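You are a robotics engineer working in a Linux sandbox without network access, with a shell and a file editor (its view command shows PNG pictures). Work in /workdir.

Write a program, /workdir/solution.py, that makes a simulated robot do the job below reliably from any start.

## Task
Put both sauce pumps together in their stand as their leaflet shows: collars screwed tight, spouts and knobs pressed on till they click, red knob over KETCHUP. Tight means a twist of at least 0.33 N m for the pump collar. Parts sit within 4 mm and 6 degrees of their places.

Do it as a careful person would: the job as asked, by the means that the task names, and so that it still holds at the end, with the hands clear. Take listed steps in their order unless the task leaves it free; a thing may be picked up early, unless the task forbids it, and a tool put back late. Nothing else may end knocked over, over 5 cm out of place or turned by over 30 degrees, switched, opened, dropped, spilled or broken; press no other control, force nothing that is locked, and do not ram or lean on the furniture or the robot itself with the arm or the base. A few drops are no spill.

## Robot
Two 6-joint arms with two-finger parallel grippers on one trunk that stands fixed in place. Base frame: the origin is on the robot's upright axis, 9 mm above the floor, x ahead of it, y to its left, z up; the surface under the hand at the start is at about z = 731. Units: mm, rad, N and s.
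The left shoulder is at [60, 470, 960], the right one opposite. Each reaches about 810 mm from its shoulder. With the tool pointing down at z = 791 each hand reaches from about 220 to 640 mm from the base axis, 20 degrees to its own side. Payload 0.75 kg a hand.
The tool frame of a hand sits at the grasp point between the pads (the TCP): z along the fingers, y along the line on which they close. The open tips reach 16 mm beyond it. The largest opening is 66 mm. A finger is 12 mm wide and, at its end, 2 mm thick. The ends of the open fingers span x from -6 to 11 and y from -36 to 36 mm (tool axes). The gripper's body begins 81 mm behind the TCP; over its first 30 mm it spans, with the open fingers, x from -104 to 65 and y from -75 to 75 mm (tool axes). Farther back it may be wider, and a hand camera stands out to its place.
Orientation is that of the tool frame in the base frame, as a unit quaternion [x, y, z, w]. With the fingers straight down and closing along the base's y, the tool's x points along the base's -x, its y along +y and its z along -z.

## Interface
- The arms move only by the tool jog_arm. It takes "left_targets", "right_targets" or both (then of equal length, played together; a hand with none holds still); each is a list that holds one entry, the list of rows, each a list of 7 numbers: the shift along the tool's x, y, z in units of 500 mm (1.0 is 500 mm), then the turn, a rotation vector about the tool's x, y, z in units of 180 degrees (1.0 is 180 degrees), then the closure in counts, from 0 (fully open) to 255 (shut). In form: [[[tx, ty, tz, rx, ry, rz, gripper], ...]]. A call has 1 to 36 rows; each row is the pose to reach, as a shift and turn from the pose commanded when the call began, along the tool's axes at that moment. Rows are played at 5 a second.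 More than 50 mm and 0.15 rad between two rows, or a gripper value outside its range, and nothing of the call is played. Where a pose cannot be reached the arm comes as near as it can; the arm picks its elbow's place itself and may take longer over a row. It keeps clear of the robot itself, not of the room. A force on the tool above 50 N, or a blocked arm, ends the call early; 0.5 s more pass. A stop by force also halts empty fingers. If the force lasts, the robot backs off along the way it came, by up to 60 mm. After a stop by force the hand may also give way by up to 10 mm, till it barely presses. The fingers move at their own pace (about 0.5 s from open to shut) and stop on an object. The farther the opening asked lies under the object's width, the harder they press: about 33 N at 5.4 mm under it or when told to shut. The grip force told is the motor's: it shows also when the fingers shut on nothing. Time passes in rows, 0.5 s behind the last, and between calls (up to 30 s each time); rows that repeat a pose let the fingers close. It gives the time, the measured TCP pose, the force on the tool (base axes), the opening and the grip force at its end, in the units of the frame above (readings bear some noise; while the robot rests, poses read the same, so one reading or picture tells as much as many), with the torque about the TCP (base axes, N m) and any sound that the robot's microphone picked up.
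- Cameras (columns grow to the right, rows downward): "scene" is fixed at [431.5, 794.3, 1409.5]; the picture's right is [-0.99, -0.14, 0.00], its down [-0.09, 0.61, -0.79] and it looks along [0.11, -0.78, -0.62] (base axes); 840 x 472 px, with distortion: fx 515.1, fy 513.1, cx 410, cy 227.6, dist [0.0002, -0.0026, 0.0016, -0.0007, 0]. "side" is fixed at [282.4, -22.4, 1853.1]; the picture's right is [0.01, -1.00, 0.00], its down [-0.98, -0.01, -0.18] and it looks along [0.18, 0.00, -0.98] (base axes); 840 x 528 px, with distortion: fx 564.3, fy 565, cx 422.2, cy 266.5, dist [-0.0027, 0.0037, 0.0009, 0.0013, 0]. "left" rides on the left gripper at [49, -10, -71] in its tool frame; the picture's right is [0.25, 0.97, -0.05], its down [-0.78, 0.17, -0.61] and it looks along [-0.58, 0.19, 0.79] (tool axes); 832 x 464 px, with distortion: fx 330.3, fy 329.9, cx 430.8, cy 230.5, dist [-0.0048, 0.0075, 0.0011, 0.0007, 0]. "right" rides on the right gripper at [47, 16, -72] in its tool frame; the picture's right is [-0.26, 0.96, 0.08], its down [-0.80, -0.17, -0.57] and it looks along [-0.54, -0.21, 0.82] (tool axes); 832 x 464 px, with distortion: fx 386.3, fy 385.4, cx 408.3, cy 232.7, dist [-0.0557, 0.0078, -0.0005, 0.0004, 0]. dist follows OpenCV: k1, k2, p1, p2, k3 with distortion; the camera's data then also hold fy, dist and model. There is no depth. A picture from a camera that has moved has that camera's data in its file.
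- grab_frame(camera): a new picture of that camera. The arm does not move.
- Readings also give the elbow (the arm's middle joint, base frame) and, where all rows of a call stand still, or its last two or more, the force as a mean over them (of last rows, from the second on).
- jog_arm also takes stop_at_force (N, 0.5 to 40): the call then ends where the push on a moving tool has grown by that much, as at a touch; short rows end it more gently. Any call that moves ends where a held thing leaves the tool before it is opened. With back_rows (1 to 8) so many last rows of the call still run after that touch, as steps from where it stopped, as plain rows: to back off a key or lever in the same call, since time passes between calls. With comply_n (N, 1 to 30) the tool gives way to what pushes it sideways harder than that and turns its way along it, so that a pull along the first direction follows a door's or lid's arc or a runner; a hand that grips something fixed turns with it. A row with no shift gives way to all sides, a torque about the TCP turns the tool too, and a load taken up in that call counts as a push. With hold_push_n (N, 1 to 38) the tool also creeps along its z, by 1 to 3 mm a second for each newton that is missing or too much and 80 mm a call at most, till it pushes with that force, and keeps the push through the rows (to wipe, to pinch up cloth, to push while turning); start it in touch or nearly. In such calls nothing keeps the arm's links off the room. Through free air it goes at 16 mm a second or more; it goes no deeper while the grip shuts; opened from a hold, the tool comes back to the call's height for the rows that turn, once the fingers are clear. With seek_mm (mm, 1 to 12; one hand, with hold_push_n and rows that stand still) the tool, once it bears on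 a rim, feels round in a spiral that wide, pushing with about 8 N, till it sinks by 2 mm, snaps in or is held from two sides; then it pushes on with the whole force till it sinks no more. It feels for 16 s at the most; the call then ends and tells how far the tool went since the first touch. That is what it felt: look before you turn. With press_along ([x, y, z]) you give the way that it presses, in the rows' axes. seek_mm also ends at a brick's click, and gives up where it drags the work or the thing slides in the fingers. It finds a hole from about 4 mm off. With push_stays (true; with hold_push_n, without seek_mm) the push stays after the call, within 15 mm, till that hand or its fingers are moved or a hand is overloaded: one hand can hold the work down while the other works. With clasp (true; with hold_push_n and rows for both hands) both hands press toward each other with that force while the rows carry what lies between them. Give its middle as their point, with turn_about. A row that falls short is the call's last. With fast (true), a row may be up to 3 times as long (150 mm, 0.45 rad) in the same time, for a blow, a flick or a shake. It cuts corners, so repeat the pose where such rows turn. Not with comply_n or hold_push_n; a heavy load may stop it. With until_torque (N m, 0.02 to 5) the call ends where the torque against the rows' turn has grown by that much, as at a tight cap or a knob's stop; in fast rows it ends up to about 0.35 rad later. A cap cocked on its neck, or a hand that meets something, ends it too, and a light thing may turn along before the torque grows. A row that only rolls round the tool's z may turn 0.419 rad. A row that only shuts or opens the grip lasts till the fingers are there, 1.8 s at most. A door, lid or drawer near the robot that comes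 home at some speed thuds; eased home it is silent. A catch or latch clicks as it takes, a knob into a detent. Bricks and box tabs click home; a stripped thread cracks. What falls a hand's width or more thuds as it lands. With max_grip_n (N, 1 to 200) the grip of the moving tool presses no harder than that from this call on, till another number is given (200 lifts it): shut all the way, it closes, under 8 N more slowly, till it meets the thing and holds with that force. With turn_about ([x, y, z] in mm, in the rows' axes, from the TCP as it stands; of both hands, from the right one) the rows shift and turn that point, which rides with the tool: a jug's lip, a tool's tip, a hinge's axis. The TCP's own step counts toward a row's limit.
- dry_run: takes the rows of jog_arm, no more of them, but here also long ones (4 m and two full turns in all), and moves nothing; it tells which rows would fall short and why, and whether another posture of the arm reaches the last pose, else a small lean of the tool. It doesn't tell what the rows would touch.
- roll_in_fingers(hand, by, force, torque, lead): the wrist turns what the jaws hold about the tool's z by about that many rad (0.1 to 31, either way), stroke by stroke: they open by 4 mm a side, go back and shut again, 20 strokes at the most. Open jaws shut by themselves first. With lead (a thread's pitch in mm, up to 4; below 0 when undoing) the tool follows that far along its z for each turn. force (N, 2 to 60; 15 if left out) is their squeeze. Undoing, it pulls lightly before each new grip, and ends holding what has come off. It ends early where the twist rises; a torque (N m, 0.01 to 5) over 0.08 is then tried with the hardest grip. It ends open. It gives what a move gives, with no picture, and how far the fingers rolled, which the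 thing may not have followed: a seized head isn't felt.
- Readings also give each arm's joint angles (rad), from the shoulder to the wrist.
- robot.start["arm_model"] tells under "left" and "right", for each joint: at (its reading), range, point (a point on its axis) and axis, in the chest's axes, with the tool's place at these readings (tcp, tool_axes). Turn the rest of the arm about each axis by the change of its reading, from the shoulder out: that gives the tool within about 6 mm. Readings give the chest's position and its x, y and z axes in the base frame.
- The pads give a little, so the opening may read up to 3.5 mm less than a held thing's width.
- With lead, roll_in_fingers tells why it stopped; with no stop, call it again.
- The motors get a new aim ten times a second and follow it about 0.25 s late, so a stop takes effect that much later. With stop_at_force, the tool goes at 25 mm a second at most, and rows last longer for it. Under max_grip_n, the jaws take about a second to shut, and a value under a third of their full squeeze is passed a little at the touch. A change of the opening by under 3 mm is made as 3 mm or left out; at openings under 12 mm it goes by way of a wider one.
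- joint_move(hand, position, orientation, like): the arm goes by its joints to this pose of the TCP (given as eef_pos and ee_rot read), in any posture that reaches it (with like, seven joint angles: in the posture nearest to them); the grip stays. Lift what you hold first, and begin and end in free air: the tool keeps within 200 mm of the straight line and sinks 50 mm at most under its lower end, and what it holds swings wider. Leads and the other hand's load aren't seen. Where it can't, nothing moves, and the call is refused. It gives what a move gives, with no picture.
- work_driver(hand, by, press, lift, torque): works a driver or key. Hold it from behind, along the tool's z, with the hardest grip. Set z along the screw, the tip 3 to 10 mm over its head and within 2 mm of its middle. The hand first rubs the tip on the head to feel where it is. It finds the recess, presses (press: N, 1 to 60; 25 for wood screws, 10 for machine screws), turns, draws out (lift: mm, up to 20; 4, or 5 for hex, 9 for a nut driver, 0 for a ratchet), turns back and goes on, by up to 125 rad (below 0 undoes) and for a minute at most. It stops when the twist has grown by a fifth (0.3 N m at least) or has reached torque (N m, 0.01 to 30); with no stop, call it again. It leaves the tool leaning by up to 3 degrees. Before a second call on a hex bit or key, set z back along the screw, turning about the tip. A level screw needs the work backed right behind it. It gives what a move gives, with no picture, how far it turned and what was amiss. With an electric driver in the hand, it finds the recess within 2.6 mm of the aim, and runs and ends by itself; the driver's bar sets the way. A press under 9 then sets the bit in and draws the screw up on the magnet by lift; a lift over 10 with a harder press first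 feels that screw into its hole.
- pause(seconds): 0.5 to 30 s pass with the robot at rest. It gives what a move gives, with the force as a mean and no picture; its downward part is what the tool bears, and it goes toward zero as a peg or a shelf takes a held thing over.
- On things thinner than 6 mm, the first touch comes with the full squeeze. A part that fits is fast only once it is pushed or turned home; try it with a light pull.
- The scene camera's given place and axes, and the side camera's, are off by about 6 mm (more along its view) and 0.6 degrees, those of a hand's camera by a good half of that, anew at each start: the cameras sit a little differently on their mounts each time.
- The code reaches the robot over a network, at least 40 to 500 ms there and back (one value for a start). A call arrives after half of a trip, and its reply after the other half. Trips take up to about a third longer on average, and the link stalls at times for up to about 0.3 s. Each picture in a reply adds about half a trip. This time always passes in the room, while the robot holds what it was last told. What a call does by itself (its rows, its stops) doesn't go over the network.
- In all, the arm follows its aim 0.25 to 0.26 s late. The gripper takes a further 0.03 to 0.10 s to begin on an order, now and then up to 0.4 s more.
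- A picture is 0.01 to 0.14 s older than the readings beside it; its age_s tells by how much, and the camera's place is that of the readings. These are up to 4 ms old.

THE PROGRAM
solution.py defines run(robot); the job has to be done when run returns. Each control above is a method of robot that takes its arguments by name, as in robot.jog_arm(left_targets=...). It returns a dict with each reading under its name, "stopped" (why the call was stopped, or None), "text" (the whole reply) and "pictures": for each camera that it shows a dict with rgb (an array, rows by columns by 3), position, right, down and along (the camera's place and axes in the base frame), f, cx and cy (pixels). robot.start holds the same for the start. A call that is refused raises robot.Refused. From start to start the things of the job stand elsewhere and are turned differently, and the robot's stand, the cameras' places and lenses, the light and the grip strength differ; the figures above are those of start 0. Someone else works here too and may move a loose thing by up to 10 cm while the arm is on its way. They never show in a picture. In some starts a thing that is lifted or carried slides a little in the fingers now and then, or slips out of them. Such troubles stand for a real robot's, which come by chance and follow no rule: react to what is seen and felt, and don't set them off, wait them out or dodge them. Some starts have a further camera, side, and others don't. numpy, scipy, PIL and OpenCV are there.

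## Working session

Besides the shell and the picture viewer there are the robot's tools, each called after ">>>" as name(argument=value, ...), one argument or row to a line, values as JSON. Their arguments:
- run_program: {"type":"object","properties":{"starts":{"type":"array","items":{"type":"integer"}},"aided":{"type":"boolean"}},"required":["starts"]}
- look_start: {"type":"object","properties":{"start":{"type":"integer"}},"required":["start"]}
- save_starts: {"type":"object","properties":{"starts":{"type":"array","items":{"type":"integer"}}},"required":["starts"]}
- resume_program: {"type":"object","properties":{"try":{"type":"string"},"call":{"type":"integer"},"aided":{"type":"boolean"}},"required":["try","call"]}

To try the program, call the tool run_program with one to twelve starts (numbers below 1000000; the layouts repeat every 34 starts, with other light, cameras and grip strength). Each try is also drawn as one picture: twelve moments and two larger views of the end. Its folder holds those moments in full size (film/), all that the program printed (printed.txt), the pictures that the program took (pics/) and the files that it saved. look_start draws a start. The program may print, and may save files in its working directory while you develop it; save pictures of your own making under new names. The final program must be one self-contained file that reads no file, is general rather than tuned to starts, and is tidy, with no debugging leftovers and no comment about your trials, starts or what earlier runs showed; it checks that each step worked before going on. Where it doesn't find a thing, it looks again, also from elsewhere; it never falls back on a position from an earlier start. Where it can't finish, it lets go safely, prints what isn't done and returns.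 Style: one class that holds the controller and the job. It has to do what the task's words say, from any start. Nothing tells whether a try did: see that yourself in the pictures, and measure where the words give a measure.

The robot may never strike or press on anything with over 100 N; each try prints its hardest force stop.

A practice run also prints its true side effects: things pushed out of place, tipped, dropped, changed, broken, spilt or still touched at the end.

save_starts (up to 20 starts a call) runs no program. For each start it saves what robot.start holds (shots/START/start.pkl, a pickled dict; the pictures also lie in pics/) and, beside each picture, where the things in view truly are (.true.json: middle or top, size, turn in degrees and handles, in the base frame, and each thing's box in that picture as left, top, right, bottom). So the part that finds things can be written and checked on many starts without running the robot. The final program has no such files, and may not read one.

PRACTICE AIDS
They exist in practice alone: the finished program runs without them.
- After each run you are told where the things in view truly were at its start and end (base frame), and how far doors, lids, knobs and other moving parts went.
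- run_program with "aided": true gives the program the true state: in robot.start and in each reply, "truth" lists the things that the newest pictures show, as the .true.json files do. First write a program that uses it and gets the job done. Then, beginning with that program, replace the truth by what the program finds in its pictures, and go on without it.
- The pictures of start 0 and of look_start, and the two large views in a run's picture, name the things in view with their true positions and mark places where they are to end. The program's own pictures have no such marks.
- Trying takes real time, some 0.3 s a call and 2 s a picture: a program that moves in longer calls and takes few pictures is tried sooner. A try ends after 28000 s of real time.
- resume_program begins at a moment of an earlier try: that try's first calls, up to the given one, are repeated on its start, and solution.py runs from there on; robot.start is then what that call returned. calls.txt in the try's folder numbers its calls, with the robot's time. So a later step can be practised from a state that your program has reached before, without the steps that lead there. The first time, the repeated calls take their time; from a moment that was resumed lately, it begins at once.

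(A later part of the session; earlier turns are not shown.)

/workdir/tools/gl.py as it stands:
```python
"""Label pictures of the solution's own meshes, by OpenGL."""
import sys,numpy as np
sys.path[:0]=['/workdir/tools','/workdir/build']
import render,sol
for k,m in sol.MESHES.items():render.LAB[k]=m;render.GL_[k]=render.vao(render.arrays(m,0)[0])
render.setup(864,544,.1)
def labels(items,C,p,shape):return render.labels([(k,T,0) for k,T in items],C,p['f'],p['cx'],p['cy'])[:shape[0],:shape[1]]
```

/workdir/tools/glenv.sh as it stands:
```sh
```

```bash
cd /workdir && cat code/h_job.py code/z_end.py; cat tools/dev.py tools/view.py tools/build.py
```

```text
    # ---------------------------------------------------------------------------------------------- finding

    def find_stand(self, pictures):
        """Places the stand by the pictures, then each camera by the stand."""
        tops = []
        for picture in pictures.values():
            view, C = develop(self.net, picture), camera_pose(picture)
            rays = rays_through(view, *np.nonzero((view.labels == L.rim) | (view.labels == L.well))) @ C[:3, :3].T
            points = C[:3, 3] + rays * (830 - C[2, 3]) / rays[:, 2:]
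            tops.append(points[self.random.random(len(rays)) < (norm(points - C[:3, 3]) / view.focal / 2) ** 2])
        tops = np.concatenate(tops)
        tops = tops[norm(tops[:, :2]) < 900]
        if len(tops) < 50:
            return False
        self.stand.T = pose(at=np.median(tops, 0) - 80 * Z)
        return any([self.take_in({name: pictures[name]}) for name in sorted(pictures, reverse=True)])

    def look_round(self, arm):
        """Takes views of a hand's side of the table."""
        for x, y, z, azimuth, tilt in ((-130, 110, 190, -15, 0), (-90, 300, 170, 0, -10), (-60, 440, 170, -65, 5)):
            T = pose(tool_axes(azimuth * DEG * SIDE[arm.hand], tilt * DEG), (x, y * SIDE[arm.hand], z))
            self.travel(arm, self.reach(arm, self.in_world(self.stand, T), np.zeros(6))[0].clip([-3, -3, .6, -3, -3, -3]))
            self.look(arm.hand)

    def survey(self):
        """Finds the stand and all the parts."""
        if not self.find_stand(self.robot.start["pictures"]):
            raise RuntimeError("the stand is not to be seen")
        for arm in self.arms:
            self.get_in_step(arm, self.angles(arm))
        for arm in self.arms:
            self.look_round(arm)
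        for kind in sorted(KINDS.values(), key=lambda kind: -kind.shape.radius):
            for _ in kind.bays:
                part = self.add_frame(self.stand, np.eye(4), np.zeros(6), kind.name)
                part.kind, part.bay = kind, None
                self.parts.append(part)
                self.find(part)

    def seek(self, part, arm):
        """Looks for a part that is not where it was, first from here and then from elsewhere."""
        part.known, self.views = False, []
        self.look(*(name for name in self.cameras if name != arm.other.hand))
        for helper in (arm, arm.other, None):
            if self.find(part) or not helper:
                return
            self.look_round(helper)

    def shows(self, part):
        return part.fit is None or part.fit > .4

    # --------------------------------------------------------------------------------------------- handling

    def go_to(self, arm, T):
        """Travels to a pose in the posture that was planned for it."""
        self.travel(arm, self.reach(arm, T, np.zeros(6))[0])

    def pick(self, arm, part, number):
        """Takes a part with one of its grips and lifts it."""
        kind, grip, opening = part.kind, self.grips_of(part.kind)[number], part.kind.openings[[number]]
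        tool = self.holds(arm, part, self.pose_of(part)[None], grip[None], opening, 35)[1][0, 0]
        arm.opening, arm.release = opening[0] * self.scale, opening
        self.make_room(arm, self.reach(arm, tool[None], np.zeros(6))[0])
        self.go_to(arm, backed(tool, 45))
        for back in (16, 0):
            self.lay(part, 1 + back / 8)
            self.look(arm.hand)
            if not self.shows(part):
                self.glide(arm, backed(tool, 45))
                self.seek(part, arm)
                raise RuntimeError(f"the {kind.name} has moved")
            tool = nearest_like(kind, self.pose_of(part), tool @ inverse(grip), self.scale) @ grip
            self.close_in(arm, backed(tool, back), 1.2)
        slip = gap(np.eye(4), inverse(self.pose_of(arm.tool)) @ tool) * [0, 1, 0, 1, 0, 1]
        self.open_to(arm, 0)
        arm.held, part.parent, part.T = part, arm.tool, nudged(np.eye(4), slip) @ inverse(grip)
        arm.grasp = kind.widths[number] * self.scale
        self.check_grip(arm)
        self.glide(arm, shifted(tool, 35 * Z))
        self.loosen(part, (2, 5, 2, 1.5, .7, 1.5))
        self.check_held(arm, arm.hand)

    def check_grip(self, arm):
        if not max(arm.grasp - 5, .6) < arm.width < arm.grasp + 3:
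            raise RuntimeError(f"the {arm.held.kind.name} is not in the grip")

    def check_held(self, arm, *cameras):
        self.check_grip(arm)
        self.look(*cameras)
        if not self.shows(arm.held):
            self.loosen(arm.held, (5, 20, 5, 4, 1, 4))
            self.look(*cameras)
        if not self.shows(arm.held):
            raise RuntimeError(f"the {arm.held.kind.name} has slipped")

    def let_go(self, arm, parent):
        """Opens the hand and draws it back."""
        part, arm.held = arm.held, None
        self.hang(part, parent, (3, 3, 3, 2, 2, 2))
        self.open_to(arm, arm.release[0] * self.scale)
        self.glide(arm, backed(self.pose_of(arm.tool), 42))

    def carry(self, arm, place, height):
        """Takes the held part to so many mm over a place; gives the part's pose there and the arm's postures."""
        part = arm.held
        cost, tool = self.holds(arm, part, place[None], inverse(part.T)[None], arm.release, height, lenient=True)
        if not np.isfinite(cost):
            raise RuntimeError(f"the {part.kind.name} sits badly in the hand")
        postures = self.reach(arm, shifted(tool[0], np.outer([height, height / 2, 0], Z)), np.zeros(6))[0]
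        self.make_room(arm, postures)
        self.travel(arm, postures[0])
        return tool[0, 0] @ part.T, postures

    def set_down(self, arm, spot):
        part = arm.held
        spot = self.carry(arm, spot, 30)[0]
        self.check_held(arm, arm.hand)
        self.close_in(arm, nearest_like(part.kind, spot, self.pose_of(part), self.scale) @ inverse(part.T), 2, 5)
        self.let_go(arm, self.stand)
        self.look(arm.hand)
        if not self.shows(part):
            self.seek(part, arm)
        self.lay(part, 1)

    # ------------------------------------------------------------------------------------------- assembling

    def host_of(self, kind, bay):
        return self.seated.get((kind.host, bay), self.stand)

    def seat_of(self, kind, bay, height=0):
        """The pose of a part at so many mm over its seat."""
        host = self.host_of(kind, bay)
        T = self.in_world(host, pose(at=kind.seat * [1, bay, 1] + kind.mouth * Z))
        return pose(aligning(T[:3, 2], self.stand.T[:3, 2]) @ T[:3, :3], T[:3, 3]) @ pose(
            at=(height - kind.mouth) * self.scale * Z)

    def stir(self, frame):
        """Allows for the play of a seated part and of those that it sits in."""
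        while frame is not self.stand:
            self.P[frame.slot, frame.slot] += np.diag(np.array([.1 * DEG, .1 * DEG, .5 * DEG, .5, .5, .1]) ** 2)
            frame = frame.parent

    def insert(self, arm, bay):
        """Lines the held part up over its seat, with both hands' cameras on it, and lowers it in."""
        part, kind = arm.held, arm.held.kind

        def tool_at(height):
            return nearest_like(kind, self.seat_of(kind, bay, height), planned @ part.T, self.scale) @ inverse(part.T)

        def miss(height):
            return gap(self.pose_of(part), tool_at(height) @ part.T)

        place, postures = self.carry(arm, self.seat_of(kind, bay, kind.drop), kind.mouth - kind.drop + 14)
        planned = place @ inverse(part.T)
        cameras = [arm.hand] + [arm.other.hand] * self.watch(arm.other, self.seat_of(kind, bay, kind.mouth)[:3, 3],
                                                             postures[::-1])
        self.stir(self.host_of(kind, bay))
        self.loosen(part, (1.5, 3, 1.5, 1, .7, 1), .7)
        self.check_held(arm, *cameras)
        for _ in range(3):
            for _ in range(3):
                self.close_in(arm, tool_at(kind.mouth + 4), .6)
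                self.check_held(arm, *cameras)
                if norm(miss(kind.mouth + 4)[3:5]) < .9:
                    break
            entered = max(kind.mouth - 7, kind.drop)
            self.glide(arm, tool_at(entered), 3)
            if miss(entered)[5] > -2.5:
                break
            self.loosen(part, (2, 5, 2, 1.5, .7, 1.5), .5)
        else:
            raise RuntimeError(f"the {kind.name} does not go in")
        self.close_in(arm, tool_at(kind.drop), 2, 6)
        if kind.name in ("knob", "spout"):
            self.press(arm)
        self.let_go(arm, self.host_of(kind, bay))
        part.T = pose(at=kind.seat * [1, bay, 1] + kind.drop * Z * (kind.name == "collar"))
        self.stir(part.parent)
        self.look(*cameras)

    def press(self, arm):
        """Pushes the held part down, harder and harder, until it clicks."""
        start = self.pose_of(arm.tool)
        for force in range(4, 41, 4):
            self.glide(arm, shifted(start, (self.pose_of(arm.tool) - start)[2, 3] * Z), push=-force * Z)
            if "click" in self.heard:
                break
        clicked = "click" in self.heard
        self.glide(arm, shifted(start, (self.pose_of(arm.tool) - start)[2, 3] * Z), push=0 * Z)
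        if not clicked:
            raise RuntimeError(f"the {arm.held.kind.name} does not click")

    def choose(self, kind, bay):
        """The loose part that goes into a bay: the nearest, or the knob in the colour of the bay's label."""
        parts = [part for part in self.parts if part.kind is kind and part.bay is None]
        for part in parts:
            if not part.known:
                self.seek(part, self.arms[bay < 0])
        parts = [part for part in parts if part.known]
        if not parts:
            raise RuntimeError(f"no {kind.name} is to be seen")
        if kind.name == "knob":
            return max(parts, key=lambda part: part.red * (1 if bay == self.ketchup else -1))
        return max(parts, key=lambda part: part.T[1, 3] * bay)

    def put_in(self, kind, bay):
        for attempt in range(8):
            part = self.choose(kind, bay)
            plan = self.plan(part, self.seat_of(kind, bay, kind.drop), 4 + 2 * attempt)
            if not np.isfinite(plan.cost):
                raise RuntimeError(f"the {kind.name} cannot be reached")
            try:
                self.pick(plan.arm, part, plan.grip)
            except RuntimeError as trouble:
                if plan.arm.held:
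                    raise
                print(trouble)
                continue
            if plan.spot is not None:
                self.set_down(plan.arm, plan.spot)
                continue
            self.insert(plan.arm, bay)
            self.seated[kind.name, bay], part.bay = part, bay
            return

    def run(self):
        if not self.parts:
            self.survey()
            self.ketchup = max((1, -1), key=lambda side: self.redness(self.stand, L.ketchup, side))
            for part in self.parts:
                if part.kind.name == "knob":
                    part.red = self.redness(part, L.knob_top)
        for kind in KINDS.values():
            for bay in sorted(kind.bays, key=lambda bay: bay * self.stand.T[1, 3]):
                if (kind.name, bay) not in self.seated:
                    self.put_in(kind, bay)
        for arm in self.arms:
            self.park(arm)


def run(robot):
    PumpAssembly(robot).run()


"""Development wrapper: logs calls, looks and states. Options in /workdir/dev.json."""
import sys,os,json,pickle,gzip,time,glob,traceback,shutil,functools,numpy as np
sys.path[:0]=['/workdir/build']
import sol
from sol import *
np.set_printoptions(precision=1,suppress=True,linewidth=170)
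def desc(T):z=T[:3,2];return f'{T[:3,3]} t{np.degrees(np.arccos(np.clip(-z[2],-1,1))):.0f} a{np.degrees(np.arctan2(z[1],z[0])):.0f}'
def pdesc(T):return f'{T[:3,3]} tilt {np.degrees(np.arccos(np.clip(T[2,2],-1,1))):.1f} yaw {np.degrees(heading(T)):.1f}'
def short(v):
    if isinstance(v,Record):
        if hasattr(v,'hand'):return v.hand
        if hasattr(v,'kind'):return f'{v.kind.name}#{v.number}'
        if hasattr(v,'name'):return v.name
        if hasattr(v,'number'):return str(v.shape)
        return '{'+' '.join(f'{k}={short(x)}' for k,x in vars(v).items())+'}'
    if isinstance(v,np.ndarray):return desc(v) if v.shape==(4,4) else str(v) if v.size<8 else f'arr{v.shape}'
    if isinstance(v,(tuple,list)):return '('+','.join(short(x) for x in v[:6])+')'
    if isinstance(v,dict):return ','.join(map(str,v))
    if isinstance(v,float):return f'{v:.2f}'
    return str(v)
def save(c,path):
    d={k:v for k,v in vars(c).items() if k not in('robot','net')}
    with gzip.open(path,'wb',1) as f:pickle.dump(d,f)
def load(path,robot=None,cls=None):
    c=object.__new__(cls or PumpAssembly);vars(c).update(pickle.load(gzip.open(path)));c.robot=robot;c.net=sol.load_net()
    for p in c.parts:p.kind=KINDS[p.kind.name]
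    return c
class Logged:
    def __init__(s,robot,n=0):s.r=robot;s.start=robot.start;s.n=n;s.t=robot.start.get('time',0);s.f=open('trace.txt','w',1);s.depth=0;s.log=open('calls.pkl','wb');s.looks=open('looks.pkl','wb');s.pic={};s.truth=None
    def say(s,*a):print(f'{s.n:4} {s.t:6.1f} '+' '*s.depth,*a,file=s.f)
    def __getattr__(s,name):
        def call(**k):
            try:r=getattr(s.r,name)(**k)
            except s.r.Refused as e:s.say('REFUSED',name,e);raise
            s.n+=1;s.t=r.get('time',s.t)
            for cam in r.get('pictures') or {}:s.pic[cam]=s.n
            if r.get('truth'):s.truth=r['truth']
            pickle.dump((s.n,name,k,{a:b for a,b in r.items() if a!='pictures'}),s.log);s.log.flush()
            ex=[l for l in r['text'].split('\n') if 'ound' in l and 'round' not in l or 'heard' in l or 'microph' in l]
            if r.get('stopped') or ex:s.say('!!',r.get('stopped'),*ex)
            return r
        return s.r.Refused if name=='Refused' else call
QUIET=set('''scale add_frame loosen size angles base_of pose_of in_world in_frame hang twists belief believe in_sight fit take_in look ground guesses lay note_pose note play drive reach
 room obstacles load apart routes grips_of crowding strain holds spots shows host_of seat_of stir check_grip check_held go_to make_room run'''.split())
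class Dev(PumpAssembly):
    def take_in(c,pictures,*a,**k):
        t=time.process_time();r=super().take_in(pictures,*a,**k);R=c.robot
        frames=[(f.shape,c.pose_of(f),c.size(f),getattr(f,'fit',None),f.number,bool(f.parent and f.parent.arm)) for f in c.frames if f.shape and f.known]
        for name,v in zip(pictures,c.views[-len(pictures):]):
            pickle.dump(dict(n=R.pic.get(name,0),name=name,pic={k:x for k,x in pictures[name].items() if k!='rgb'},labels=cv2.imencode('.png',v.labels)[1],C=c.pose_of(v.camera),frames=frames,truth=R.truth,
                             offsets=c.offsets,tools={a.hand:(c.pose_of(a.tool),float(a.width),c.angles(a)) for a in c.arms}),R.looks)
        R.looks.flush();R.say('look',*pictures,f'stand {r:.2f}',' '.join(f'{p.kind.name[:3]}{p.number}:{p.fit:.2f}' for p in c.parts if p.fit is not None and (p.fit<.6 or p.parent.arm or p is getattr(c,'focus',None))),f'({time.process_time()-t:.1f}s)',
                              *[f'held {pdesc(c.pose_of(a.held))}' for a in c.arms if a.held]);return r
def traced(name):
    f=getattr(PumpAssembly,name)
    def g(c,*a,**k):
        R=c.robot
        if name in OPT.get('keep',['put_in','insert','screw','press','seek','set_down','pick','tighten']):
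            vs=c.views;c.views=[Record(**{**vars(v),'rgb':None}) for v in vs] if c.seated else vs;save(c,f'state_{R.n:04}_{name}.pkl');c.views=vs
        if name=='pick':c.focus=a[1]
        leaf=name in('glide','open_to','travel','get_in_step','find','plan','choose','redness')
        if not leaf:R.say(name,*map(short,a),*[f'{x}={short(y)}' for x,y in k.items()])
        R.depth+=1;t=time.process_time()
        try:r=f(c,*a,**k)
        except Exception as e:R.say('xx',name,repr(e)[:200]);raise
        finally:R.depth-=1
        t=time.process_time()-t;t=f'({t:.1f}s)' if t>.3 else ''
        if name=='glide':e=gap(a[1],c.pose_of(a[0].tool));R.say(name,a[0].hand,desc(a[1]),'err',e[3:],np.degrees(e[:3]),'F',a[0].force,'Mz',a[0].moment[2],'w',a[0].width,*map(short,k.values()))
        elif name=='open_to':R.say(name,a[0].hand,short(float(a[1])),'->',a[0].width)
        elif name in('travel','get_in_step'):R.say(name,a[0].hand,desc(c.pose_of(a[0].tool)),'err',gap(links(a[0].shoulder,a[1])[3],c.base_of(a[0].tool))[3:],t)
        elif name=='find':R.say(name,short(a[0]),r,f'{a[0].fit:.2f}',pdesc(c.pose_of(a[0])),t)
        elif leaf:R.say(name,*map(short,a),'->',short(r),t)
        elif r is not None and name not in('carry',):R.say(' ->',short(r))
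        return r
    return g
OPT=json.load(open('/workdir/dev.json')) if os.path.exists('/workdir/dev.json') else {}
for n,f in vars(PumpAssembly).items():
    if callable(f) and n not in QUIET and n not in OPT.get('quiet',[]) and not n.startswith('_') and not isinstance(f,staticmethod):setattr(Dev,n,traced(n))
def run(robot):
    t0=time.process_time();open('code.py.txt','w').write(open('/workdir/build/sol.py').read().split('\nWEIGHTS = ')[0])
    if robot.start.get('time',0)>0:
        here=os.getcwd().split('_start')[1].split('_')[0]
        path=[p for p in OPT['states'] if p.split('_start')[1].split('/')[0].split('_')[0]==here][0];R=Logged(robot,int(path.split('state_')[1][:4]));c=load('/workdir/runs/'+path,R,Dev)
    else:R=Logged(robot);c=Dev(R)
    try:
        if OPT.get('script'):exec(open('/workdir/'+OPT['script']).read(),{**globals(),'c':c,'R':R})
        else:c.run()
    except Exception:R.say(traceback.format_exc());print(traceback.format_exc()[-400:])
    save(c,f'state_{R.n:04}_end.pkl');print(f'calls {R.n} time {R.t:.0f} cpu {time.process_time()-t0:.0f} seated {len(c.seated)}')
"""python tools/view.py RUN N[:cam][,N..] [zoom=part#|held|shape] [mode=o|r|l] [cols=3] [r=60] [px=400]"""
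import sys,glob,pickle,numpy as np,cv2
sys.path[:0]=['/workdir/tools','/workdir/build']
from sol import *
from sheet import sheet
PAL=np.random.default_rng(3).integers(40,255,(256,3)).astype('u1');PAL[0]=0;PAL[1]=(30,70,30);PAL[3]=70;PAL[255]=0
def items_of(path):
    out=[]
    with open(path,'rb') as f:
        while 1:
            try:out.append(pickle.load(f))
            except Exception:return out
def folder(r):return r if '/' in r else glob.glob(f'/workdir/runs/{r}')[0] if glob.glob(f'/workdir/runs/{r}') else sorted(glob.glob(f'/workdir/runs/{r.replace("_","_start")}' if '_' in r else f'/workdir/runs/{r}_*')+glob.glob(f'/workdir/runs/{r.replace("_","_start")}_*'))[0]
def undist(bgr,p):
    real,ideal=(np.array([[p['f'],0,p['cx']],[0,fy,p['cy']],[0,0,1]]) for fy in(p.get('fy',p['f']),p['f']))
    return cv2.remap(bgr,*cv2.initUndistortRectifyMap(real,np.array(p.get('dist',np.zeros(5)),float),None,ideal,bgr.shape[1::-1],cv2.CV_32FC1),cv2.INTER_CUBIC,borderMode=cv2.BORDER_REPLICATE)
def image(d,k):return undist(cv2.imread(f"{d}/pics/{k['n']:03}_{k['name']}.png"),k['pic'])
def draw(bgr,k,mode='o',zoom=None,r=60,px=400):
    p=k['pic'];Ci=inverse(k['C']);f=p['f'];cen=np.array([p['cx'],p['cy']]);h,w=bgr.shape[:2];ang=np.arctan2(p['right'][2],-p['down'][2])
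    if mode=='l':bgr=PAL[k['labels'] if k['labels'].ndim==2 and k['labels'].shape[1]>1 else cv2.imdecode(k['labels'],0)]
    A=np.eye(3)[:2];size=(w,h)
    if k['name'] in HANDS and abs(ang)>np.pi/2:A=np.array([[-1.,0,w-1],[0,-1,h-1]])
    if zoom is not None:
        if zoom=='tips':P=apply(Ci@min(k['tools'].values(),key=lambda t:np.abs(apply(Ci@t[0],TIPS)[:2]).sum()/max(apply(Ci@t[0],TIPS)[2],1))[0],TIPS)
        elif ',' in zoom:P=apply(Ci,np.array(eval(zoom),float))
        else:
            g=[x for x in k['frames'] if x[0]!='finger' and(zoom=='held' and x[5] or str(x[4])==zoom or x[0]==zoom)]
            P=min((apply(scaled(Ci@x[1],x[2]),MESHES[x[0]].middle) for x in g),key=lambda P:norm(P[:2])+1e3*(P[2]<0)) if g else np.array([0,0,100.])
        m=P[:2]/P[2]*f+cen;s=px/2/(r*f/P[2]);A=cv2.getRotationMatrix2D(tuple(m),np.degrees(ang),s);A[:,2]+=px/2-m;size=(px,px)
    im=cv2.warpAffine(bgr,A,size,flags=cv2.INTER_NEAREST if mode=='l' else cv2.INTER_CUBIC)
    if mode!='r':
        e=outline([(MESHES[x[0]],scaled(Ci@x[1],x[2])) for x in k['frames']],f,3 if zoom is None else 5/s);uv=(e.P[:,:2]/e.P[:,2:]*f+cen)@A[:,:2].T+A[:,2]
        for (u,v),i in zip(uv,e.item):
            if 0<=u<size[0]-1 and 0<=v<size[1]-1:im[round(v):round(v)+1+(zoom is not None),round(u):round(u)+1+(zoom is not None)]=(255,255,255) if mode=='l' else (255,0,255) if k['frames'][i][0] in KINDS else (0,255,255)
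    return im
if __name__=='__main__':
    d=folder(sys.argv[1]);K=items_of(d+'/looks.pkl');o=dict(a.split('=') for a in sys.argv[3:]);ims=[];lab=[]
    for t in sys.argv[2].split(','):
        n,_,cam=t.partition(':');a,_,b=n.partition('-')
        for k in K:
            if int(a)<=k['n']<=int(b or a) and k['name'].startswith(cam):
                for m in o.get('mode','o'):ims.append(draw(image(d,k),k,m,o.get('zoom'),float(o.get('r',60)),int(o.get('px',400))));lab.append(f"{k['n']} {k['name']}")
    sheet(ims,'/workdir/v/a.png',min(len(ims),int(o.get('cols',4 if 'zoom' in o else 2))),float(o.get('scale',1)),labels=lab)
"""python tools/build.py [NET] -> /workdir/build/sol.py"""
import sys,glob,os,lzma,base64,numpy as np
sys.path.insert(0,'/workdir/tools');os.makedirs('/workdir/build',exist_ok=True)
if len(sys.argv)>1:
    import train
    _,ints,sc=train.quantise(np.load(f'/workdir/data/{sys.argv[1]}.npy'))
    raw=b''.join(sc[2*k].tobytes()+sc[2*k+1].tobytes()+q.tobytes() for k,q in enumerate(ints))
    t=base64.b85encode(lzma.compress(raw,lzma.FORMAT_XZ,filters=[dict(id=lzma.FILTER_LZMA2,preset=9|lzma.PRESET_EXTREME,lc=0,lp=0,pb=0)])).decode()
    open('/workdir/build/weights.txt','w').write('WEIGHTS = """\n'+'\n'.join(t[i:i+120] for i in range(0,len(t),120))+'\n"""\n')
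s=''.join(open(f).read() for f in sorted(glob.glob('/workdir/code/*.py')))
open('/workdir/build/sol.tmp','w').write(s+(open('/workdir/build/weights.txt').read() if os.path.exists('/workdir/build/weights.txt') else ''));os.replace('/workdir/build/sol.tmp','/workdir/build/sol.py')
compile(s,'sol','exec');print(s.count('\n'),'lines',os.path.getsize('/workdir/build/sol.py'),'bytes')
```

```bash
cd /workdir && ls runs/015_start4 runs/015_start4/pics | head -80; cat runs/015_start4/pics/00*_left.json | head -30; cat tools/label.py; cat tools/env.sh
```

```text
runs/015_start4:
calls.pkl
calls.txt
code.py.txt
film
film.png
looks.pkl
pics
printed.txt
solution.py
state_0014_pick.pkl
state_0014_put_in.pkl
state_0022_insert.pkl
state_0042_pick.pkl
state_0042_put_in.pkl
state_0050_pick.pkl
state_0059_pick.pkl
state_0068_pick.pkl
state_0078_pick.pkl
state_0089_pick.pkl
state_0098_pick.pkl
state_0108_pick.pkl
state_0118_pick.pkl
state_0118_put_in.pkl
state_0128_insert.pkl
state_0145_pick.pkl
state_0145_put_in.pkl
state_0154_insert.pkl
state_0177_pick.pkl
state_0177_put_in.pkl
state_0187_set_down.pkl
state_0190_end.pkl
trace.txt

runs/015_start4/pics:
000_left.json
000_left.png
000_right.json
000_right.png
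000_scene.json
000_scene.png
000_side.json
000_side.png
005_left.json
005_left.png
008_left.json
008_left.png
012_left.json
012_left.png
015_right.json
015_right.png
018_right.json
018_right.png
021_right.json
021_right.png
024_left.json
024_left.png
026_left.json
026_left.png
031_left.json
031_left.png
037_left.json
037_left.png
038_right.json
038_right.png
044_left.json
044_left.png
045_right.json
045_right.png
048_left.json
048_left.png
049_right.json
049_right.png
055_left.json
055_left.png
057_right.json
057_right.png
060_right.json
060_right.png
063_right.json
{"position": [231.4, 44.0, 1108.9], "right": [-0.2134, 0.9766, 0.0259], "down": [0.741, 0.1446, 0.6557], "along": [0.6366, 0.1591, -0.7546], "f": 374.7, "cx": 420.8, "cy": 232.2, "fy": 374.5, "dist": [-0.0065, -0.0067, -0.0003, -0.0014, 0], "model": "radial", "age_s": 0.034}{"position": [387.6, 75.5, 1001.3], "right": [0.0443, 0.9987, 0.0279], "down": [0.7539, -0.0517, 0.6549], "along": [0.6554, -0.008, -0.7552], "f": 374.7, "cx": 420.8, "cy": 232.2, "fy": 374.5, "dist": [-0.0065, -0.0067, -0.0003, -0.0014, 0], "model": "radial", "age_s": 0.039}{"position": [443.6, 236.6, 989.9], "right": [-0.1973, 0.9781, 0.0655], "down": [0.8503, 0.1375, 0.508], "along": [0.4878, 0.156, -0.8589], "f": 374.7, "cx": 420.8, "cy": 232.2, "fy": 374.5, "dist": [-0.0065, -0.0067, -0.0003, -0.0014, 0], "model": "radial", "age_s": 0.041}"""python tools/label.py NET FOLDER... : looks.pkl -> data/real/*.npy (rgb+label, upright) and *.idx"""
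import sys,os,pickle,glob,numpy as np,cv2
sys.path[:0]=['/workdir/tools','/workdir/build']
import gl,train,view
from sol import *
from sheet import sheet
W=train.views(np.load(f'/workdir/data/{sys.argv[1]}.npy'));os.makedirs('/workdir/data/real',exist_ok=True);rng=np.random.default_rng(0)
def grow(m,r):return cv2.distanceTransform((~m).astype('u1'),cv2.DIST_L2,3)<=r
DARK=[L.pan,L.pan_in,L.collar,L.collar_top,L.collar_in,L.piston,L.well,L.neck_in,L.socket_in,L.bore,L.grate,L.jar_in]
CHROME=[L.tube,L.hub,L.plug,L.rod,L.neck,L.socket,L.ball,L.spring,L.spring_end,L.socket_in,L.piston,L.grate_side]
def make(bgr,k):
    p,C=k['pic'],k['C'];sh=bgr.shape[:2];hand=k['name'] in HANDS;rgb=np.ascontiguousarray(bgr[...,::-1]);qt=round(np.arctan2(p['right'][2],-p['down'][2])/(90*DEG))
    z=np.rot90(train.logits(W,np.ascontiguousarray(np.rot90(rgb,qt))),-qt);z=cv2.resize(np.ascontiguousarray(z),sh[::-1]);net=z.argmax(2)
    items=[(f[0],scaled(f[1],f[2])) for f in k['frames'] if f[0]!='leaflets'];lab=gl.labels(items,C,p,sh);arms=[]
    for h,(T,w,q) in k['tools'].items():
        up,fo,_,_=links(np.array([60.,470*SIDE[h],960]),q)
        if h!=k['name']:arms+=[('palm',T),('forearm',fo),('upper arm',up),('cam',T@pose(at=(55,0,-75)))]
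    arm=gl.labels(items+arms,C,p,sh)==L.robot;near=grow(arm,45 if hand else 16)
    if hand:near[:,:170]=near[:,-170:]=1
    s=cv2.GaussianBlur(rgb,(0,0),1.2).astype('f');grey=(np.ptp(s,axis=2)<10+.22*s.max(2))&(s.max(2)<135);own=np.take_along_axis(z,lab[...,None].astype(int),2)[...,0];d=z[...,L.robot]-own
    out=lab.copy();green=(s[...,1]>s[...,0]*1.1+2);ground=(lab==L.mat)|(lab==L.holder);dark=np.isin(lab,DARK);body=grow(arm&(lab!=L.robot),45 if hand else 16);free=(lab!=L.robot)&(body|~grow(lab==L.robot,2.5))
    out[free&body&grey&(lab>L.robot)&(net!=lab)&(arm|(d>-3))]=255
    if not k.get('complete'):out[grow(grow(~grow(~(ground&~green),1.5),1.5),3)&(lab<=L.holder)]=255
    out[free&body&ground&~green]=255
    out[free&(near|(lab==0))&grey&~green&(d>np.where(lab==0,0,np.where(dark,4,1)))&(body|~dark)]=L.robot
    out[free&arm&grey&~green&~dark&((lab<=L.holder)|(d>-2))]=L.robot
    out[(lab==0)&grey&((~grow(lab==L.robot,12)&~(arm&(out==L.robot)))|(d>0)&~arm)]=254
    out[~free&(lab>0)&(lab!=L.robot)&grow((out==L.robot)&free,3)]=255
    stand=[f for f in k['frames'] if f[0]=='stand'][0];Cs=inverse(stand[1])@C;yy,xx=np.mgrid[:sh[0],:sh[1]];ray=np.dstack([(xx-p['cx'])/p['f'],(yy-p['cy'])/p['f'],xx*0+1])@Cs[:3,:3].T
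    t=-Cs[2,3]/np.minimum(ray[...,2],-.01);land=Cs[:2,3]+ray[...,:2]*t[...,None];table=(np.abs(land+(70,0))<(220,490)).all(2)
    if k.get('missing'):
        ls=sum((list(KINDS[m].labels)+CHROME*(m in('spout','plunger','spring','ball','grate')) for m in k['missing']),[]);out[grow(np.isin(net,ls)&table&~grow(lab>L.robot,3),5 if hand else 3)&(lab<=L.holder)]=255
    for f in k.get('doubt',[]):
        P=apply(inverse(C)@scaled(f[1],f[2]),MESHES[f[0]].middle)
        m=gl.labels([(f[0],scaled(f[1],f[2]))],C,p,sh)>0;out[grow(m,min(8*p['f']/max(P[2],50),40))&(out!=L.robot)]=255
    return np.ascontiguousarray(np.rot90(np.dstack([rgb,out]),qt)),np.rot90(net,qt)
def centres(lab,net):
    lab=lab*(lab!=254)
    imp=cv2.LUT(lab,train.IMP);k=np.ones((3,3),'u1');hi=cv2.dilate(lab,k);b=((hi!=cv2.erode(lab,k))&(hi<255))*cv2.dilate(imp,k)**2+((net!=lab)&(lab<255)&((net>3)|(lab>3)))*np.float32(.06)
    w=cv2.GaussianBlur(cv2.resize(b.astype('f'),None,fx=.125,fy=.125,interpolation=cv2.INTER_AREA),(0,0),5).astype(float)+.008;j=rng.choice(w.size,96,p=(w/w.sum()).ravel());return (np.c_[j%w.shape[1],j//w.shape[1]]*8+4).astype('i2'),w.mean()
if __name__=='__main__':
  for d in sys.argv[2:]:
    K=view.items_of(d+('/clean.pkl' if os.path.exists(d+'/clean.pkl') else '/looks.pkl'));name=os.path.basename(d.rstrip('/'));idx=[]
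    for f in glob.glob(f'/workdir/data/real/{name}-*.npy'):os.remove(f)
    for k in K:
        q,due=k['quality']
        if due>30 and q<(.33 if k['n']==0 else .25):continue
        a,net=make(view.image(d,k),k);c,w=centres(np.ascontiguousarray(a[...,3]),net);f=f"/workdir/data/real/{name}-{k['n']}-{k['name']}.npy";np.save(f,a);idx.append((f,c,w*k.get('weight',1)))
    pickle.dump(idx,open(f'/workdir/data/real/{name}.idx','wb'));print(name,len(idx),'of',len(K),end='; ',flush=True)
. /workdir/tools/glenv.sh
export LP_NUM_THREADS=0 OPENBLAS_NUM_THREADS=1 MALLOC_MMAP_THRESHOLD_=1000000000 MALLOC_TRIM_THRESHOLD_=1000000000
bgrun(){ python -c "import subprocess,sys;subprocess.Popen(sys.argv[2:],stdout=open(sys.argv[1],'w'),stderr=subprocess.STDOUT,stdin=subprocess.DEVNULL,start_new_session=True,preexec_fn=lambda:__import__('os').nice(15))" "$@"; }
waittrain(){ for i in $(seq 1 114); do pgrep -f "python3.13 tools/train.py" >/dev/null || break; sleep 5; done; }
train2(){ rm -f /dev/shm/n*.bin; bgrun /tmp/train11.log python tools/train.py "$@"; sleep 3; bgrun /tmp/train12.log python tools/train.py "$@"; }
```

```bash
cd /workdir && cut -c1-190 runs/015_start4/trace.txt | head -170
```

```text
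   0    0.0  survey
   0    0.0   find_stand scene,right,left,side
   0    0.0    look side stand 0.68  (0.2s)
   0    0.0    look scene stand 0.59  (0.7s)
   0    0.0    look right stand 0.59  (1.2s)
   0    0.0    look left stand 0.67  (0.2s)
   0    0.0    -> True
   1    4.3   get_in_step left [ 281.7   45.2 1036.3] t1 a-128 err [ 0.2 -0.5 -0. ] 
   2    5.6   get_in_step right [ 309.1 -177.1 1063.5] t3 a-127 err [0. 0. 0.] 
   2    5.6   look_round left
   3   10.5    travel left [440.   62.8 928.6] t0 a-35 err [-0.2  0.5  0.8] 
   4   10.5    look left stand 0.76  (0.2s)
   5   15.9    travel left [485.9 240.1 906.5] t10 a179 err [-0.  -1.3 -0.4] 
   6   15.9    look left stand 0.71  (0.2s)
   7   21.7    travel left [516.2 372.8 907.4] t5 a-66 err [ 0.1 -0.9  0.5] 
   8   21.7    look left stand 0.71  (0.2s)
   8   21.7   look_round right
   9   27.3    travel right [ 439.1 -148.3  925.8] t0 a-139 err [-1.1  0.3 -0.8] 
  10   27.3    look right stand 0.64  (0.2s)
  11   33.0    travel right [ 470.5 -331.8  908.2] t10 a179 err [-1.8 -0.1  0.7] 
  12   33.0    look right stand 0.61  (0.6s)
  13   39.3    travel right [ 496.8 -464.7  908.5] t5 a62 err [0.7 0.4 0.4] 
  14   39.3    look right stand 0.59  (0.6s)
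  14   39.3   find pan#23 True 0.77 [404.7 251.8 746.9] tilt 0.0 yaw 24.6 (0.4s)
  14   39.3   find grate#24 True 0.75 [ 388.7 -353.6  746.9] tilt 0.0 yaw -12.8 (0.4s)
  14   39.3   find jar#25 True 0.81 [628.5 154.9 746.9] tilt 0.0 yaw 32.4 (0.5s)
  14   39.3   find jar#26 True 0.75 [ 633.6 -256.8  746.9] tilt 0.0 yaw 161.3 (0.5s)
  14   39.3   find lid#27 True 0.86 [629.2 279.9 746.9] tilt 0.0 yaw -176.4 (0.4s)
  14   39.3   find lid#28 True 0.76 [ 615.5 -424.8  746.9] tilt 0.0 yaw 74.7 (0.5s)
  14   39.3   find barrel#29 True 0.80 [547.8 118.8 746.9] tilt 0.0 yaw 153.6 (0.3s)
  14   39.3   find barrel#30 True 0.79 [ 540.1 -213.8  746.9] tilt 0.0 yaw 139.5 
  14   39.3   find spout#31 True 0.56 [ 532.2 -312.9  756.6] tilt 92.7 yaw 52.4 
  14   39.3   find spout#32 True 0.48 [475.9 292.7 755.8] tilt 92.4 yaw -177.5 
  14   39.3   find plunger#33 True 0.63 [403.1  48.8 746.9] tilt 0.0 yaw 13.8 
  14   39.3   find plunger#34 True 0.65 [416.9 107.3 746.9] tilt 0.0 yaw 40.5 
  14   39.3   find collar#35 True 0.77 [ 479.8 -237.6  746.9] tilt 0.0 yaw -145.1 (0.5s)
  14   39.3   find collar#36 True 0.69 [391.9 -77.  746.9] tilt 0.0 yaw 162.7 
  14   39.3   find spring#37 True 0.67 [472.4 131.8 746.4] tilt 0.0 yaw 83.2 (0.3s)
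  14   39.3   find spring#38 True 0.73 [ 587.5 -321.6  746.5] tilt 0.0 yaw 148.5 (0.3s)
  14   39.3   find knob#39 True 0.75 [503.7 177.1 746.9] tilt 0.0 yaw 112.9 (0.5s)
  14   39.3   find knob#40 True 0.74 [ 480.3 -320.7  746.9] tilt 0.0 yaw -132.8 (0.3s)
  14   39.3   find ball#41 True 0.83 [538.5 234.5 746.5] tilt 0.0 yaw -1.3 
  14   39.3   find ball#42 True 0.49 [ 559.5 -263.7  746.9] tilt 0.0 yaw -1.3 
  14   39.3  redness stand 8 1 -> 0.60 
  14   39.3  redness stand 8 -1 -> 0.14 
  14   39.3  redness knob#39 34 -> 0.10 
  14   39.3  redness knob#40 34 -> 0.57 
  14   39.3  put_in pan 0
  14   39.3   choose pan 0 -> pan#23 
  14   39.3   plan pan#23 [474.3 -46.2 753.7] t180 a43 4 -> {cost=8.68 arm=left grip=183 spot=None} 
  14   39.3   pick left pan#23 183
  15   53.1    travel left [434.3 248.6 812.9] t25 a114 err [1.1 1.9 1.1] 
  16   53.1    look left stand 0.74 pan23:0.91 lid27:0.58 spo32:0.53 (0.3s)
  16   53.1    close_in left [430.5 252.3 783.2] t25 a114 1.20
  17   56.3     glide left [430.5 252.3 783.2] t25 a114 err [ 0.  -0.9  0.1] [-0.   0.2 -0.3] F [ 1.7 -0.3  2.3] Mz -0.03 w 11.9
  18   56.3    look left stand 0.64 pan23:0.83 spo32:0.41 (0.2s)
  18   56.3    close_in left [429.2 255.5 767.9] t25 a114 1.20
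  19   59.2     glide left [429.2 255.5 767.9] t25 a114 err [ 0.1 -0.3  0. ] [ 0.1 -0.2  0.1] F [-0.1 -0.7  1.4] Mz -0.01 w 11.9
  20   60.6    open_to left 0.00 -> 1.9
  21   63.0    glide left [429.2 255.5 802.9] t25 a114 err [-0.9  0.6 -0.4] [ 0.4 -0.   0.4] F [ 0.2  0.4 -4.2] Mz 0.09 w 1.9
  22   63.0    look left stand 0.72 pan23:0.80 spo32:0.44 (0.2s) held [404.2 252.5 781.3] tilt 0.4 yaw -155.2
  22   63.0   insert left 0
  22   63.0    carry left [474.6 -46.1 753.5] t180 a55 17.70
  24   75.2     travel left [449.4 -39.6 791.2] t25 a-92 err [-1.7 -1.2 -1. ] 
  24   75.2    watch right [474.6 -46.1 757.1] arr(3, 6)
  25   81.6     travel right [ 374.9 -137.2  857.3] t22 a44 err [ 1.7 -0.2  0.5] 
  25   81.6     -> True
  27   81.6    look left right stand 0.66 pan23:0.64 jar26:0.46 (0.4s) held [472.1 -48.6 769.9] tilt 1.3 yaw -1.5
  27   81.6    close_in left [450.2 -37.5 782. ] t25 a-89 0.60
  28   85.3     glide left [450.2 -37.5 782. ] t25 a-89 err [ 1.   0.2 -0.7] [-0.1  0.2  0.2] F [  9.5 -10.5  -4.5] Mz 0.06 w 1.9
  29   86.8     glide left [450.2 -37.5 782. ] t25 a-89 err [ 1.   0.2 -0.7] [-0.1  0.2  0.2] F [ 11.1 -11.4  -4. ] Mz 0.07 w 1.9
  30   88.2     glide left [450.2 -37.5 782. ] t25 a-89 err [ 1.   0.2 -0.7] [-0.1  0.2  0.2] F [ 11.3 -10.3  -4.5] Mz 0.06 w 1.9
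  31   89.7     glide left [450.2 -37.5 782. ] t25 a-89 err [0.6 0.9 0.3] [-0.1  0.   0.3] F [ 6.3 -7.7 -4.3] Mz 0.05 w 1.9
  33   89.7    look left right stand 0.63 pan23:0.50 jar26:0.54 bal42:0.57 (0.4s) held [474.4 -45.1 761.4] tilt 0.2 yaw -1.1
  33   89.7    close_in left [450.2 -37.4 781.9] t25 a-89 0.60
  34   93.1     glide left [450.2 -37.4 781.9] t25 a-89 err [0.  0.4 0.5] [-0.  -0.  -0.1] F [-6.3  8.2  1.7] Mz 0.0 w 1.9
  36   93.1    look left right stand 0.64 pan23:0.49 jar26:0.54 (0.4s) held [473.9 -45.4 761.4] tilt 0.3 yaw -1.4
  37   97.2    glide left [450.2 -37.5 774.6] t25 a-89 err [ 0.4 -0.2  1. ] [ 0.  0. -0.] F [-8.3  9.6  2.6] Mz 0.01 w 1.9
  37   97.2    close_in left [450.2 -37.5 774.6] t25 a-89 2 6
  38   98.6     glide left [450.2 -37.5 774.6] t25 a-89 err [ 0.8 -0.7  0.9] [ 0.  -0.3 -0. ] F [10.5 -9.8 -3.7] Mz -0.05 w 1.9
  38   98.6    let_go left stand
  39  101.2     open_to left 12.15 -> 11.6
  40  103.7     glide left [454.3 -26.6 816.7] t25 a-89 err [-2.1 -0.7 -0.6] [-0.  -0.2 -0.3] F [ 7.  -7.4 -3.2] Mz -0.05 w 11.9
  42  103.7    look left right stand 0.64 pan23:0.64 jar26:0.54 (0.5s)
  42  103.7  put_in grate 0
  42  103.7   choose grate 0 -> grate#24 
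  42  103.7   plan grate#24 [474.3 -47.2 757.5] t180 a-89 4 -> {cost=2.75 arm=right grip=74 spot=None} 
  42  103.7   pick right grate#24 74
  43  110.7    travel right [ 384.8 -352.4  817.1] t10 a-13 err [-0.7  0.2 -0.3] 
  44  110.7    look right stand 0.67 gra24:0.70 lid28:0.59 bar30:0.10 (0.3s)
  44  110.7    close_in right [ 387.6 -353.4  788.2] t10 a-12 1.20
  45  114.2     glide right [ 387.6 -353.4  788.2] t10 a-12 err [-1.   0.3 -0.7] [-0.   0.4  0.5] F [-0.4  0.3  2.9] Mz 0.02 w 35.9
  46  115.5     glide right [ 387.6 -353.4  788.2] t10 a-12 err [0.8 0.2 0.1] [ 0.1 -0.3 -0.2] F [ 5.7  2.3 -3.2] Mz 0.05 w 35.9
  47  115.5    look right stand 0.68 gra24:0.72 lid28:0.51 (0.2s)
  47  115.5    close_in right [ 388.9 -353.6  772.2] t10 a-12 1.20
  48  118.5     glide right [ 388.9 -353.6  772.2] t10 a-12 err [-0.1  0.2  6.9] [ 0.1 -0.1 -0.2] F [-14.6  -5.7  25.1] Mz -0.1 w 35.9
  49  120.1     glide right [ 388.9 -353.6  772.2] t10 a-12 err [0.9 0.2 6.4] [-0.1 -0.3  0.2] F [-21.8  -5.3  39.7] Mz 0.02 w 35.9
  50  121.7      !! stopped in row 3 (right hand): the force on the tool passed its limit at 51 N (the readings are from after the stop); the commanded pose is now the measured one
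  50  121.7      xx glide RuntimeError('the right arm was stopped: stopped in row 3 (right hand): the force on the tool passed its limit at 51 N (the readings are from after the stop); the c
  50  121.7     xx close_in RuntimeError('the right arm was stopped: stopped in row 3 (right hand): the force on the tool passed its limit at 51 N (the readings are from after the stop); the
  50  121.7    xx pick RuntimeError('the right arm was stopped: stopped in row 3 (right hand): the force on the tool passed its limit at 51 N (the readings are from after the stop); the comm
  50  121.7   choose grate 0 -> grate#24 
  50  121.7   plan grate#24 [474.4 -47.  757.4] t180 a-85 6 -> {cost=2.78 arm=right grip=74 spot=None} 
  50  121.7   pick right grate#24 74
  52  126.2     get_in_step right [ 389.4 -351.1  809.3] t10 a-7 err [ 0.3 -0.  -0. ] 
  52  126.2    travel right [ 389.4 -351.1  809.3] t10 a-7 err [ 4.3  1.7 -7.7] 
  53  126.2    look right stand 0.69 gra24:0.84 lid28:0.57 spo31:0.40 (0.3s)
  53  126.2    close_in right [ 392.4 -351.3  788.1] t10 a-12 1.20
  54  129.3     glide right [ 392.4 -351.3  788.1] t10 a-12 err [-3.6 -1.6 -3.2] [-0.5  0.9 -0. ] F [-4.4 -1.   2.3] Mz 0.01 w 35.9
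  55  130.9     glide right [ 392.4 -351.3  788.1] t10 a-12 err [ 0.7 -0.4 -0.4] [ 0.1 -0.1 -0.1] F [-0.6  1.8 -4.8] Mz -0.03 w 35.9
  56  130.9    look right stand 0.69 gra24:0.71 lid28:0.59 (0.3s)
  56  130.9    close_in right [ 393.9 -351.5  772.2] t10 a-12 1.20
  57  133.8     glide right [ 393.9 -351.5  772.2] t10 a-12 err [ 0.7 -0.7  7.3] [-0.2 -0.2 -0.2] F [-8.1 -3.6 21.7] Mz 0.01 w 35.9
  58  135.5     glide right [ 393.9 -351.5  772.2] t10 a-12 err [ 1.  -0.4  6.9] [ 0.1 -0.4 -0.1] F [-12.8  -4.4  39.7] Mz -0.19 w 36.2
  59  137.3      !! stopped in row 3 (right hand): the force on the tool passed its limit at 50 N (the readings are from after the stop); the commanded pose is now the measured one
  59  137.3      xx glide RuntimeError('the right arm was stopped: stopped in row 3 (right hand): the force on the tool passed its limit at 50 N (the readings are from after the stop); the c
  59  137.3     xx close_in RuntimeError('the right arm was stopped: stopped in row 3 (right hand): the force on the tool passed its limit at 50 N (the readings are from after the stop); the
  59  137.3    xx pick RuntimeError('the right arm was stopped: stopped in row 3 (right hand): the force on the tool passed its limit at 50 N (the readings are from after the stop); the comm
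  59  137.3   choose grate 0 -> grate#24 
  59  137.3   plan grate#24 [474.4 -46.9 757.3] t180 a-88 8 -> {cost=2.75 arm=right grip=74 spot=None} 
  59  137.3   pick right grate#24 74
  61  141.8     get_in_step right [ 395.2 -348.1  809.3] t11 a-9 err [ 0.3 -0.  -0. ] 
  61  141.8    travel right [ 395.2 -348.1  809.3] t11 a-9 err [ 5.1  2.5 -7.8] 
  62  141.8    look right stand 0.71 gra24:0.84 lid28:0.57 spo31:0.50 (0.3s)
  62  141.8    close_in right [ 394.5 -350.3  788. ] t10 a-12 1.20
  63  144.9     glide right [ 394.5 -350.3  788. ] t10 a-12 err [-5.4 -1.3 -3.7] [-0.7  1.3  0.4] F [-4.8 -1.7  2.2] Mz 0.0 w 35.9
  64  146.5     glide right [ 394.5 -350.3  788. ] t10 a-12 err [ 1.1 -0.1 -0.1] [ 0.3 -0.1 -0.1] F [-0.6 -0.1 -3.7] Mz -0.06 w 35.9
  65  146.5    look right stand 0.71 gra24:0.79 lid28:0.53 spo31:0.45 (0.3s)
  65  146.5    close_in right [ 395.8 -350.6  772.3] t10 a-12 1.20
  66  149.5     glide right [ 395.8 -350.6  772.3] t10 a-12 err [0.5 0.4 6.9] [ 0.3 -0.2 -0. ] F [-5.5 -1.2 22.8] Mz -0.1 w 36.2
  67  151.3     glide right [ 395.8 -350.6  772.3] t10 a-12 err [0.8 0.7 6.6] [-0.1 -0.6  0.2] F [-18.5  -6.9  36.5] Mz 0.12 w 35.9
  68  152.8      !! stopped in row 3 (right hand): the force on the tool passed its limit at 50 N (the readings are from after the stop); the commanded pose is now the measured one
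  68  152.8      xx glide RuntimeError('the right arm was stopped: stopped in row 3 (right hand): the force on the tool passed its limit at 50 N (the readings are from after the stop); the c
  68  152.8     xx close_in RuntimeError('the right arm was stopped: stopped in row 3 (right hand): the force on the tool passed its limit at 50 N (the readings are from after the stop); the
  68  152.8    xx pick RuntimeError('the right arm was stopped: stopped in row 3 (right hand): the force on the tool passed its limit at 50 N (the readings are from after the stop); the comm
  68  152.8   choose grate 0 -> grate#24 
  68  152.8   plan grate#24 [474.5 -46.9 757.3] t180 a-89 10 -> {cost=2.73 arm=right grip=74 spot=None} 
  68  152.8   pick right grate#24 74
  70  157.4     get_in_step right [ 397.2 -348.4  810. ] t10 a-8 err [ 0.4  0.1 -0. ] 
  70  157.4    travel right [ 397.2 -348.4  810. ] t10 a-8 err [ 5.2  1.4 -7.1] 
  71  157.4    look right stand 0.72 gra24:0.79 spo31:0.48 (0.3s)
  71  157.4    close_in right [ 396.5 -349.7  788. ] t10 a-11 1.20
  72  160.5     glide right [ 396.5 -349.7  788. ] t10 a-11 err [-4.1 -1.6 -3.2] [-0.3  1.   0.1] F [-0.1  0.8  1.8] Mz -0.11 w 35.9
  73  162.1     glide right [ 396.5 -349.7  788. ] t10 a-11 err [-0.6 -1.  -0.2] [-0.4  0.2  0.1] F [-0.7 -0.4 -3.8] Mz 0.08 w 35.9
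  74  163.5     glide right [ 396.5 -349.7  788. ] t10 a-11 err [ 0.  -0.4 -0.2] [-0.2 -0.1 -0.1] F [ 3.7  2.2 -3.3] Mz 0.01 w 35.9
  75  163.5    look right stand 0.73 gra24:0.80 lid28:0.58 spo31:0.41 (0.3s)
  75  163.5    close_in right [ 397.9 -350.   772. ] t10 a-11 1.20
  76  166.3     glide right [ 397.9 -350.   772. ] t10 a-11 err [0.1 0.3 7.1] [-0.  -0.1  0.5] F [-11.   -3.1  23.5] Mz 0.02 w 35.9
  77  167.9     glide right [ 397.9 -350.   772. ] t10 a-11 err [0.6 0.6 6.8] [-0.2 -0.5  0.4] F [-21.2  -6.   40.7] Mz 0.48 w 35.4
  78  169.5      !! stopped in row 3 (right hand): the force on the tool passed its limit at 53 N (the readings are from after the stop); the commanded pose is now the measured one
  78  169.5      xx glide RuntimeError('the right arm was stopped: stopped in row 3 (right hand): the force on the tool passed its limit at 53 N (the readings are from after the stop); the c
  78  169.5     xx close_in RuntimeError('the right arm was stopped: stopped in row 3 (right hand): the force on the tool passed its limit at 53 N (the readings are from after the stop); the
  78  169.5    xx pick RuntimeError('the right arm was stopped: stopped in row 3 (right hand): the force on the tool passed its limit at 53 N (the readings are from after the stop); the comm
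  78  169.5   choose grate 0 -> grate#24 
  78  169.5   plan grate#24 [474.5 -46.9 757.2] t180 a-91 12 -> {cost=2.74 arm=right grip=74 spot=None} 
  78  169.5   pick right grate#24 74
  80  174.1     get_in_step right [ 397.8 -348.5  809.2] t10 a-9 err [ 0.2  0.1 -0. ] 
  80  174.1    travel right [ 397.8 -348.5  809.2] t10 a-9 err [ 3.7  0.8 -7.6] 
  81  174.1    look right stand 0.73 gra24:0.81 bar30:0.10 spo31:0.38 (0.4s)
  81  174.1    close_in right [ 397.  -349.7  788. ] t10 a-11 1.20
  82  177.2     glide right [ 397.  -349.7  788. ] t10 a-11 err [-2.6 -1.1 -3.7] [-0.4  0.5  0.4] F [1.3 0.6 3.6] Mz 0.02 w 35.9
  83  178.9     glide right [ 397.  -349.7  788. ] t10 a-11 err [-1.1 -0.8  0. ] [-0.2  0.3  0.1] F [-0.5 -0.6 -4.2] Mz 0.08 w 35.9
  84  180.3     glide right [ 397.  -349.7  788. ] t10 a-11 err [1.1 0.1 0.1] [ 0.3 -0.2 -0.2] F [-2.4 -0.7  2.1] Mz 0.01 w 35.9
  85  181.7     glide right [ 397.  -349.7  788. ] t10 a-11 err [ 0.3 -1.1  0.1] [-0.2 -0.1  0.2] F [-1.3 -1.   0.9] Mz 0.06 w 35.9
  86  181.7    look right stand 0.71 gra24:0.76 lid28:0.56 spo31:0.55 (0.2s)
  86  181.7    close_in right [ 398.3 -349.7  772.1] t10 a-11 1.20
  87  184.6     glide right [ 398.3 -349.7  772.1] t10 a-11 err [ 0.8 -0.8  6.9] [-0.3 -0.4  0.2] F [-7.7 -3.3 23.4] Mz 0.19 w 35.9
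  88  186.2     glide right [ 398.3 -349.7  772.1] t10 a-11 err [ 1.2 -0.6  6.7] [ 0.  -0.4  0. ] F [-16.9  -5.7  37.2] Mz -0.07 w 36.2
  89  187.9      !! stopped in row 3 (right hand): the force on the tool passed its limit at 50 N (the readings are from after the stop); the commanded pose is now the measured one
  89  187.9      xx glide RuntimeError('the right arm was stopped: stopped in row 3 (right hand): the force on the tool passed its limit at 50 N (the readings are from after the stop); the c
```

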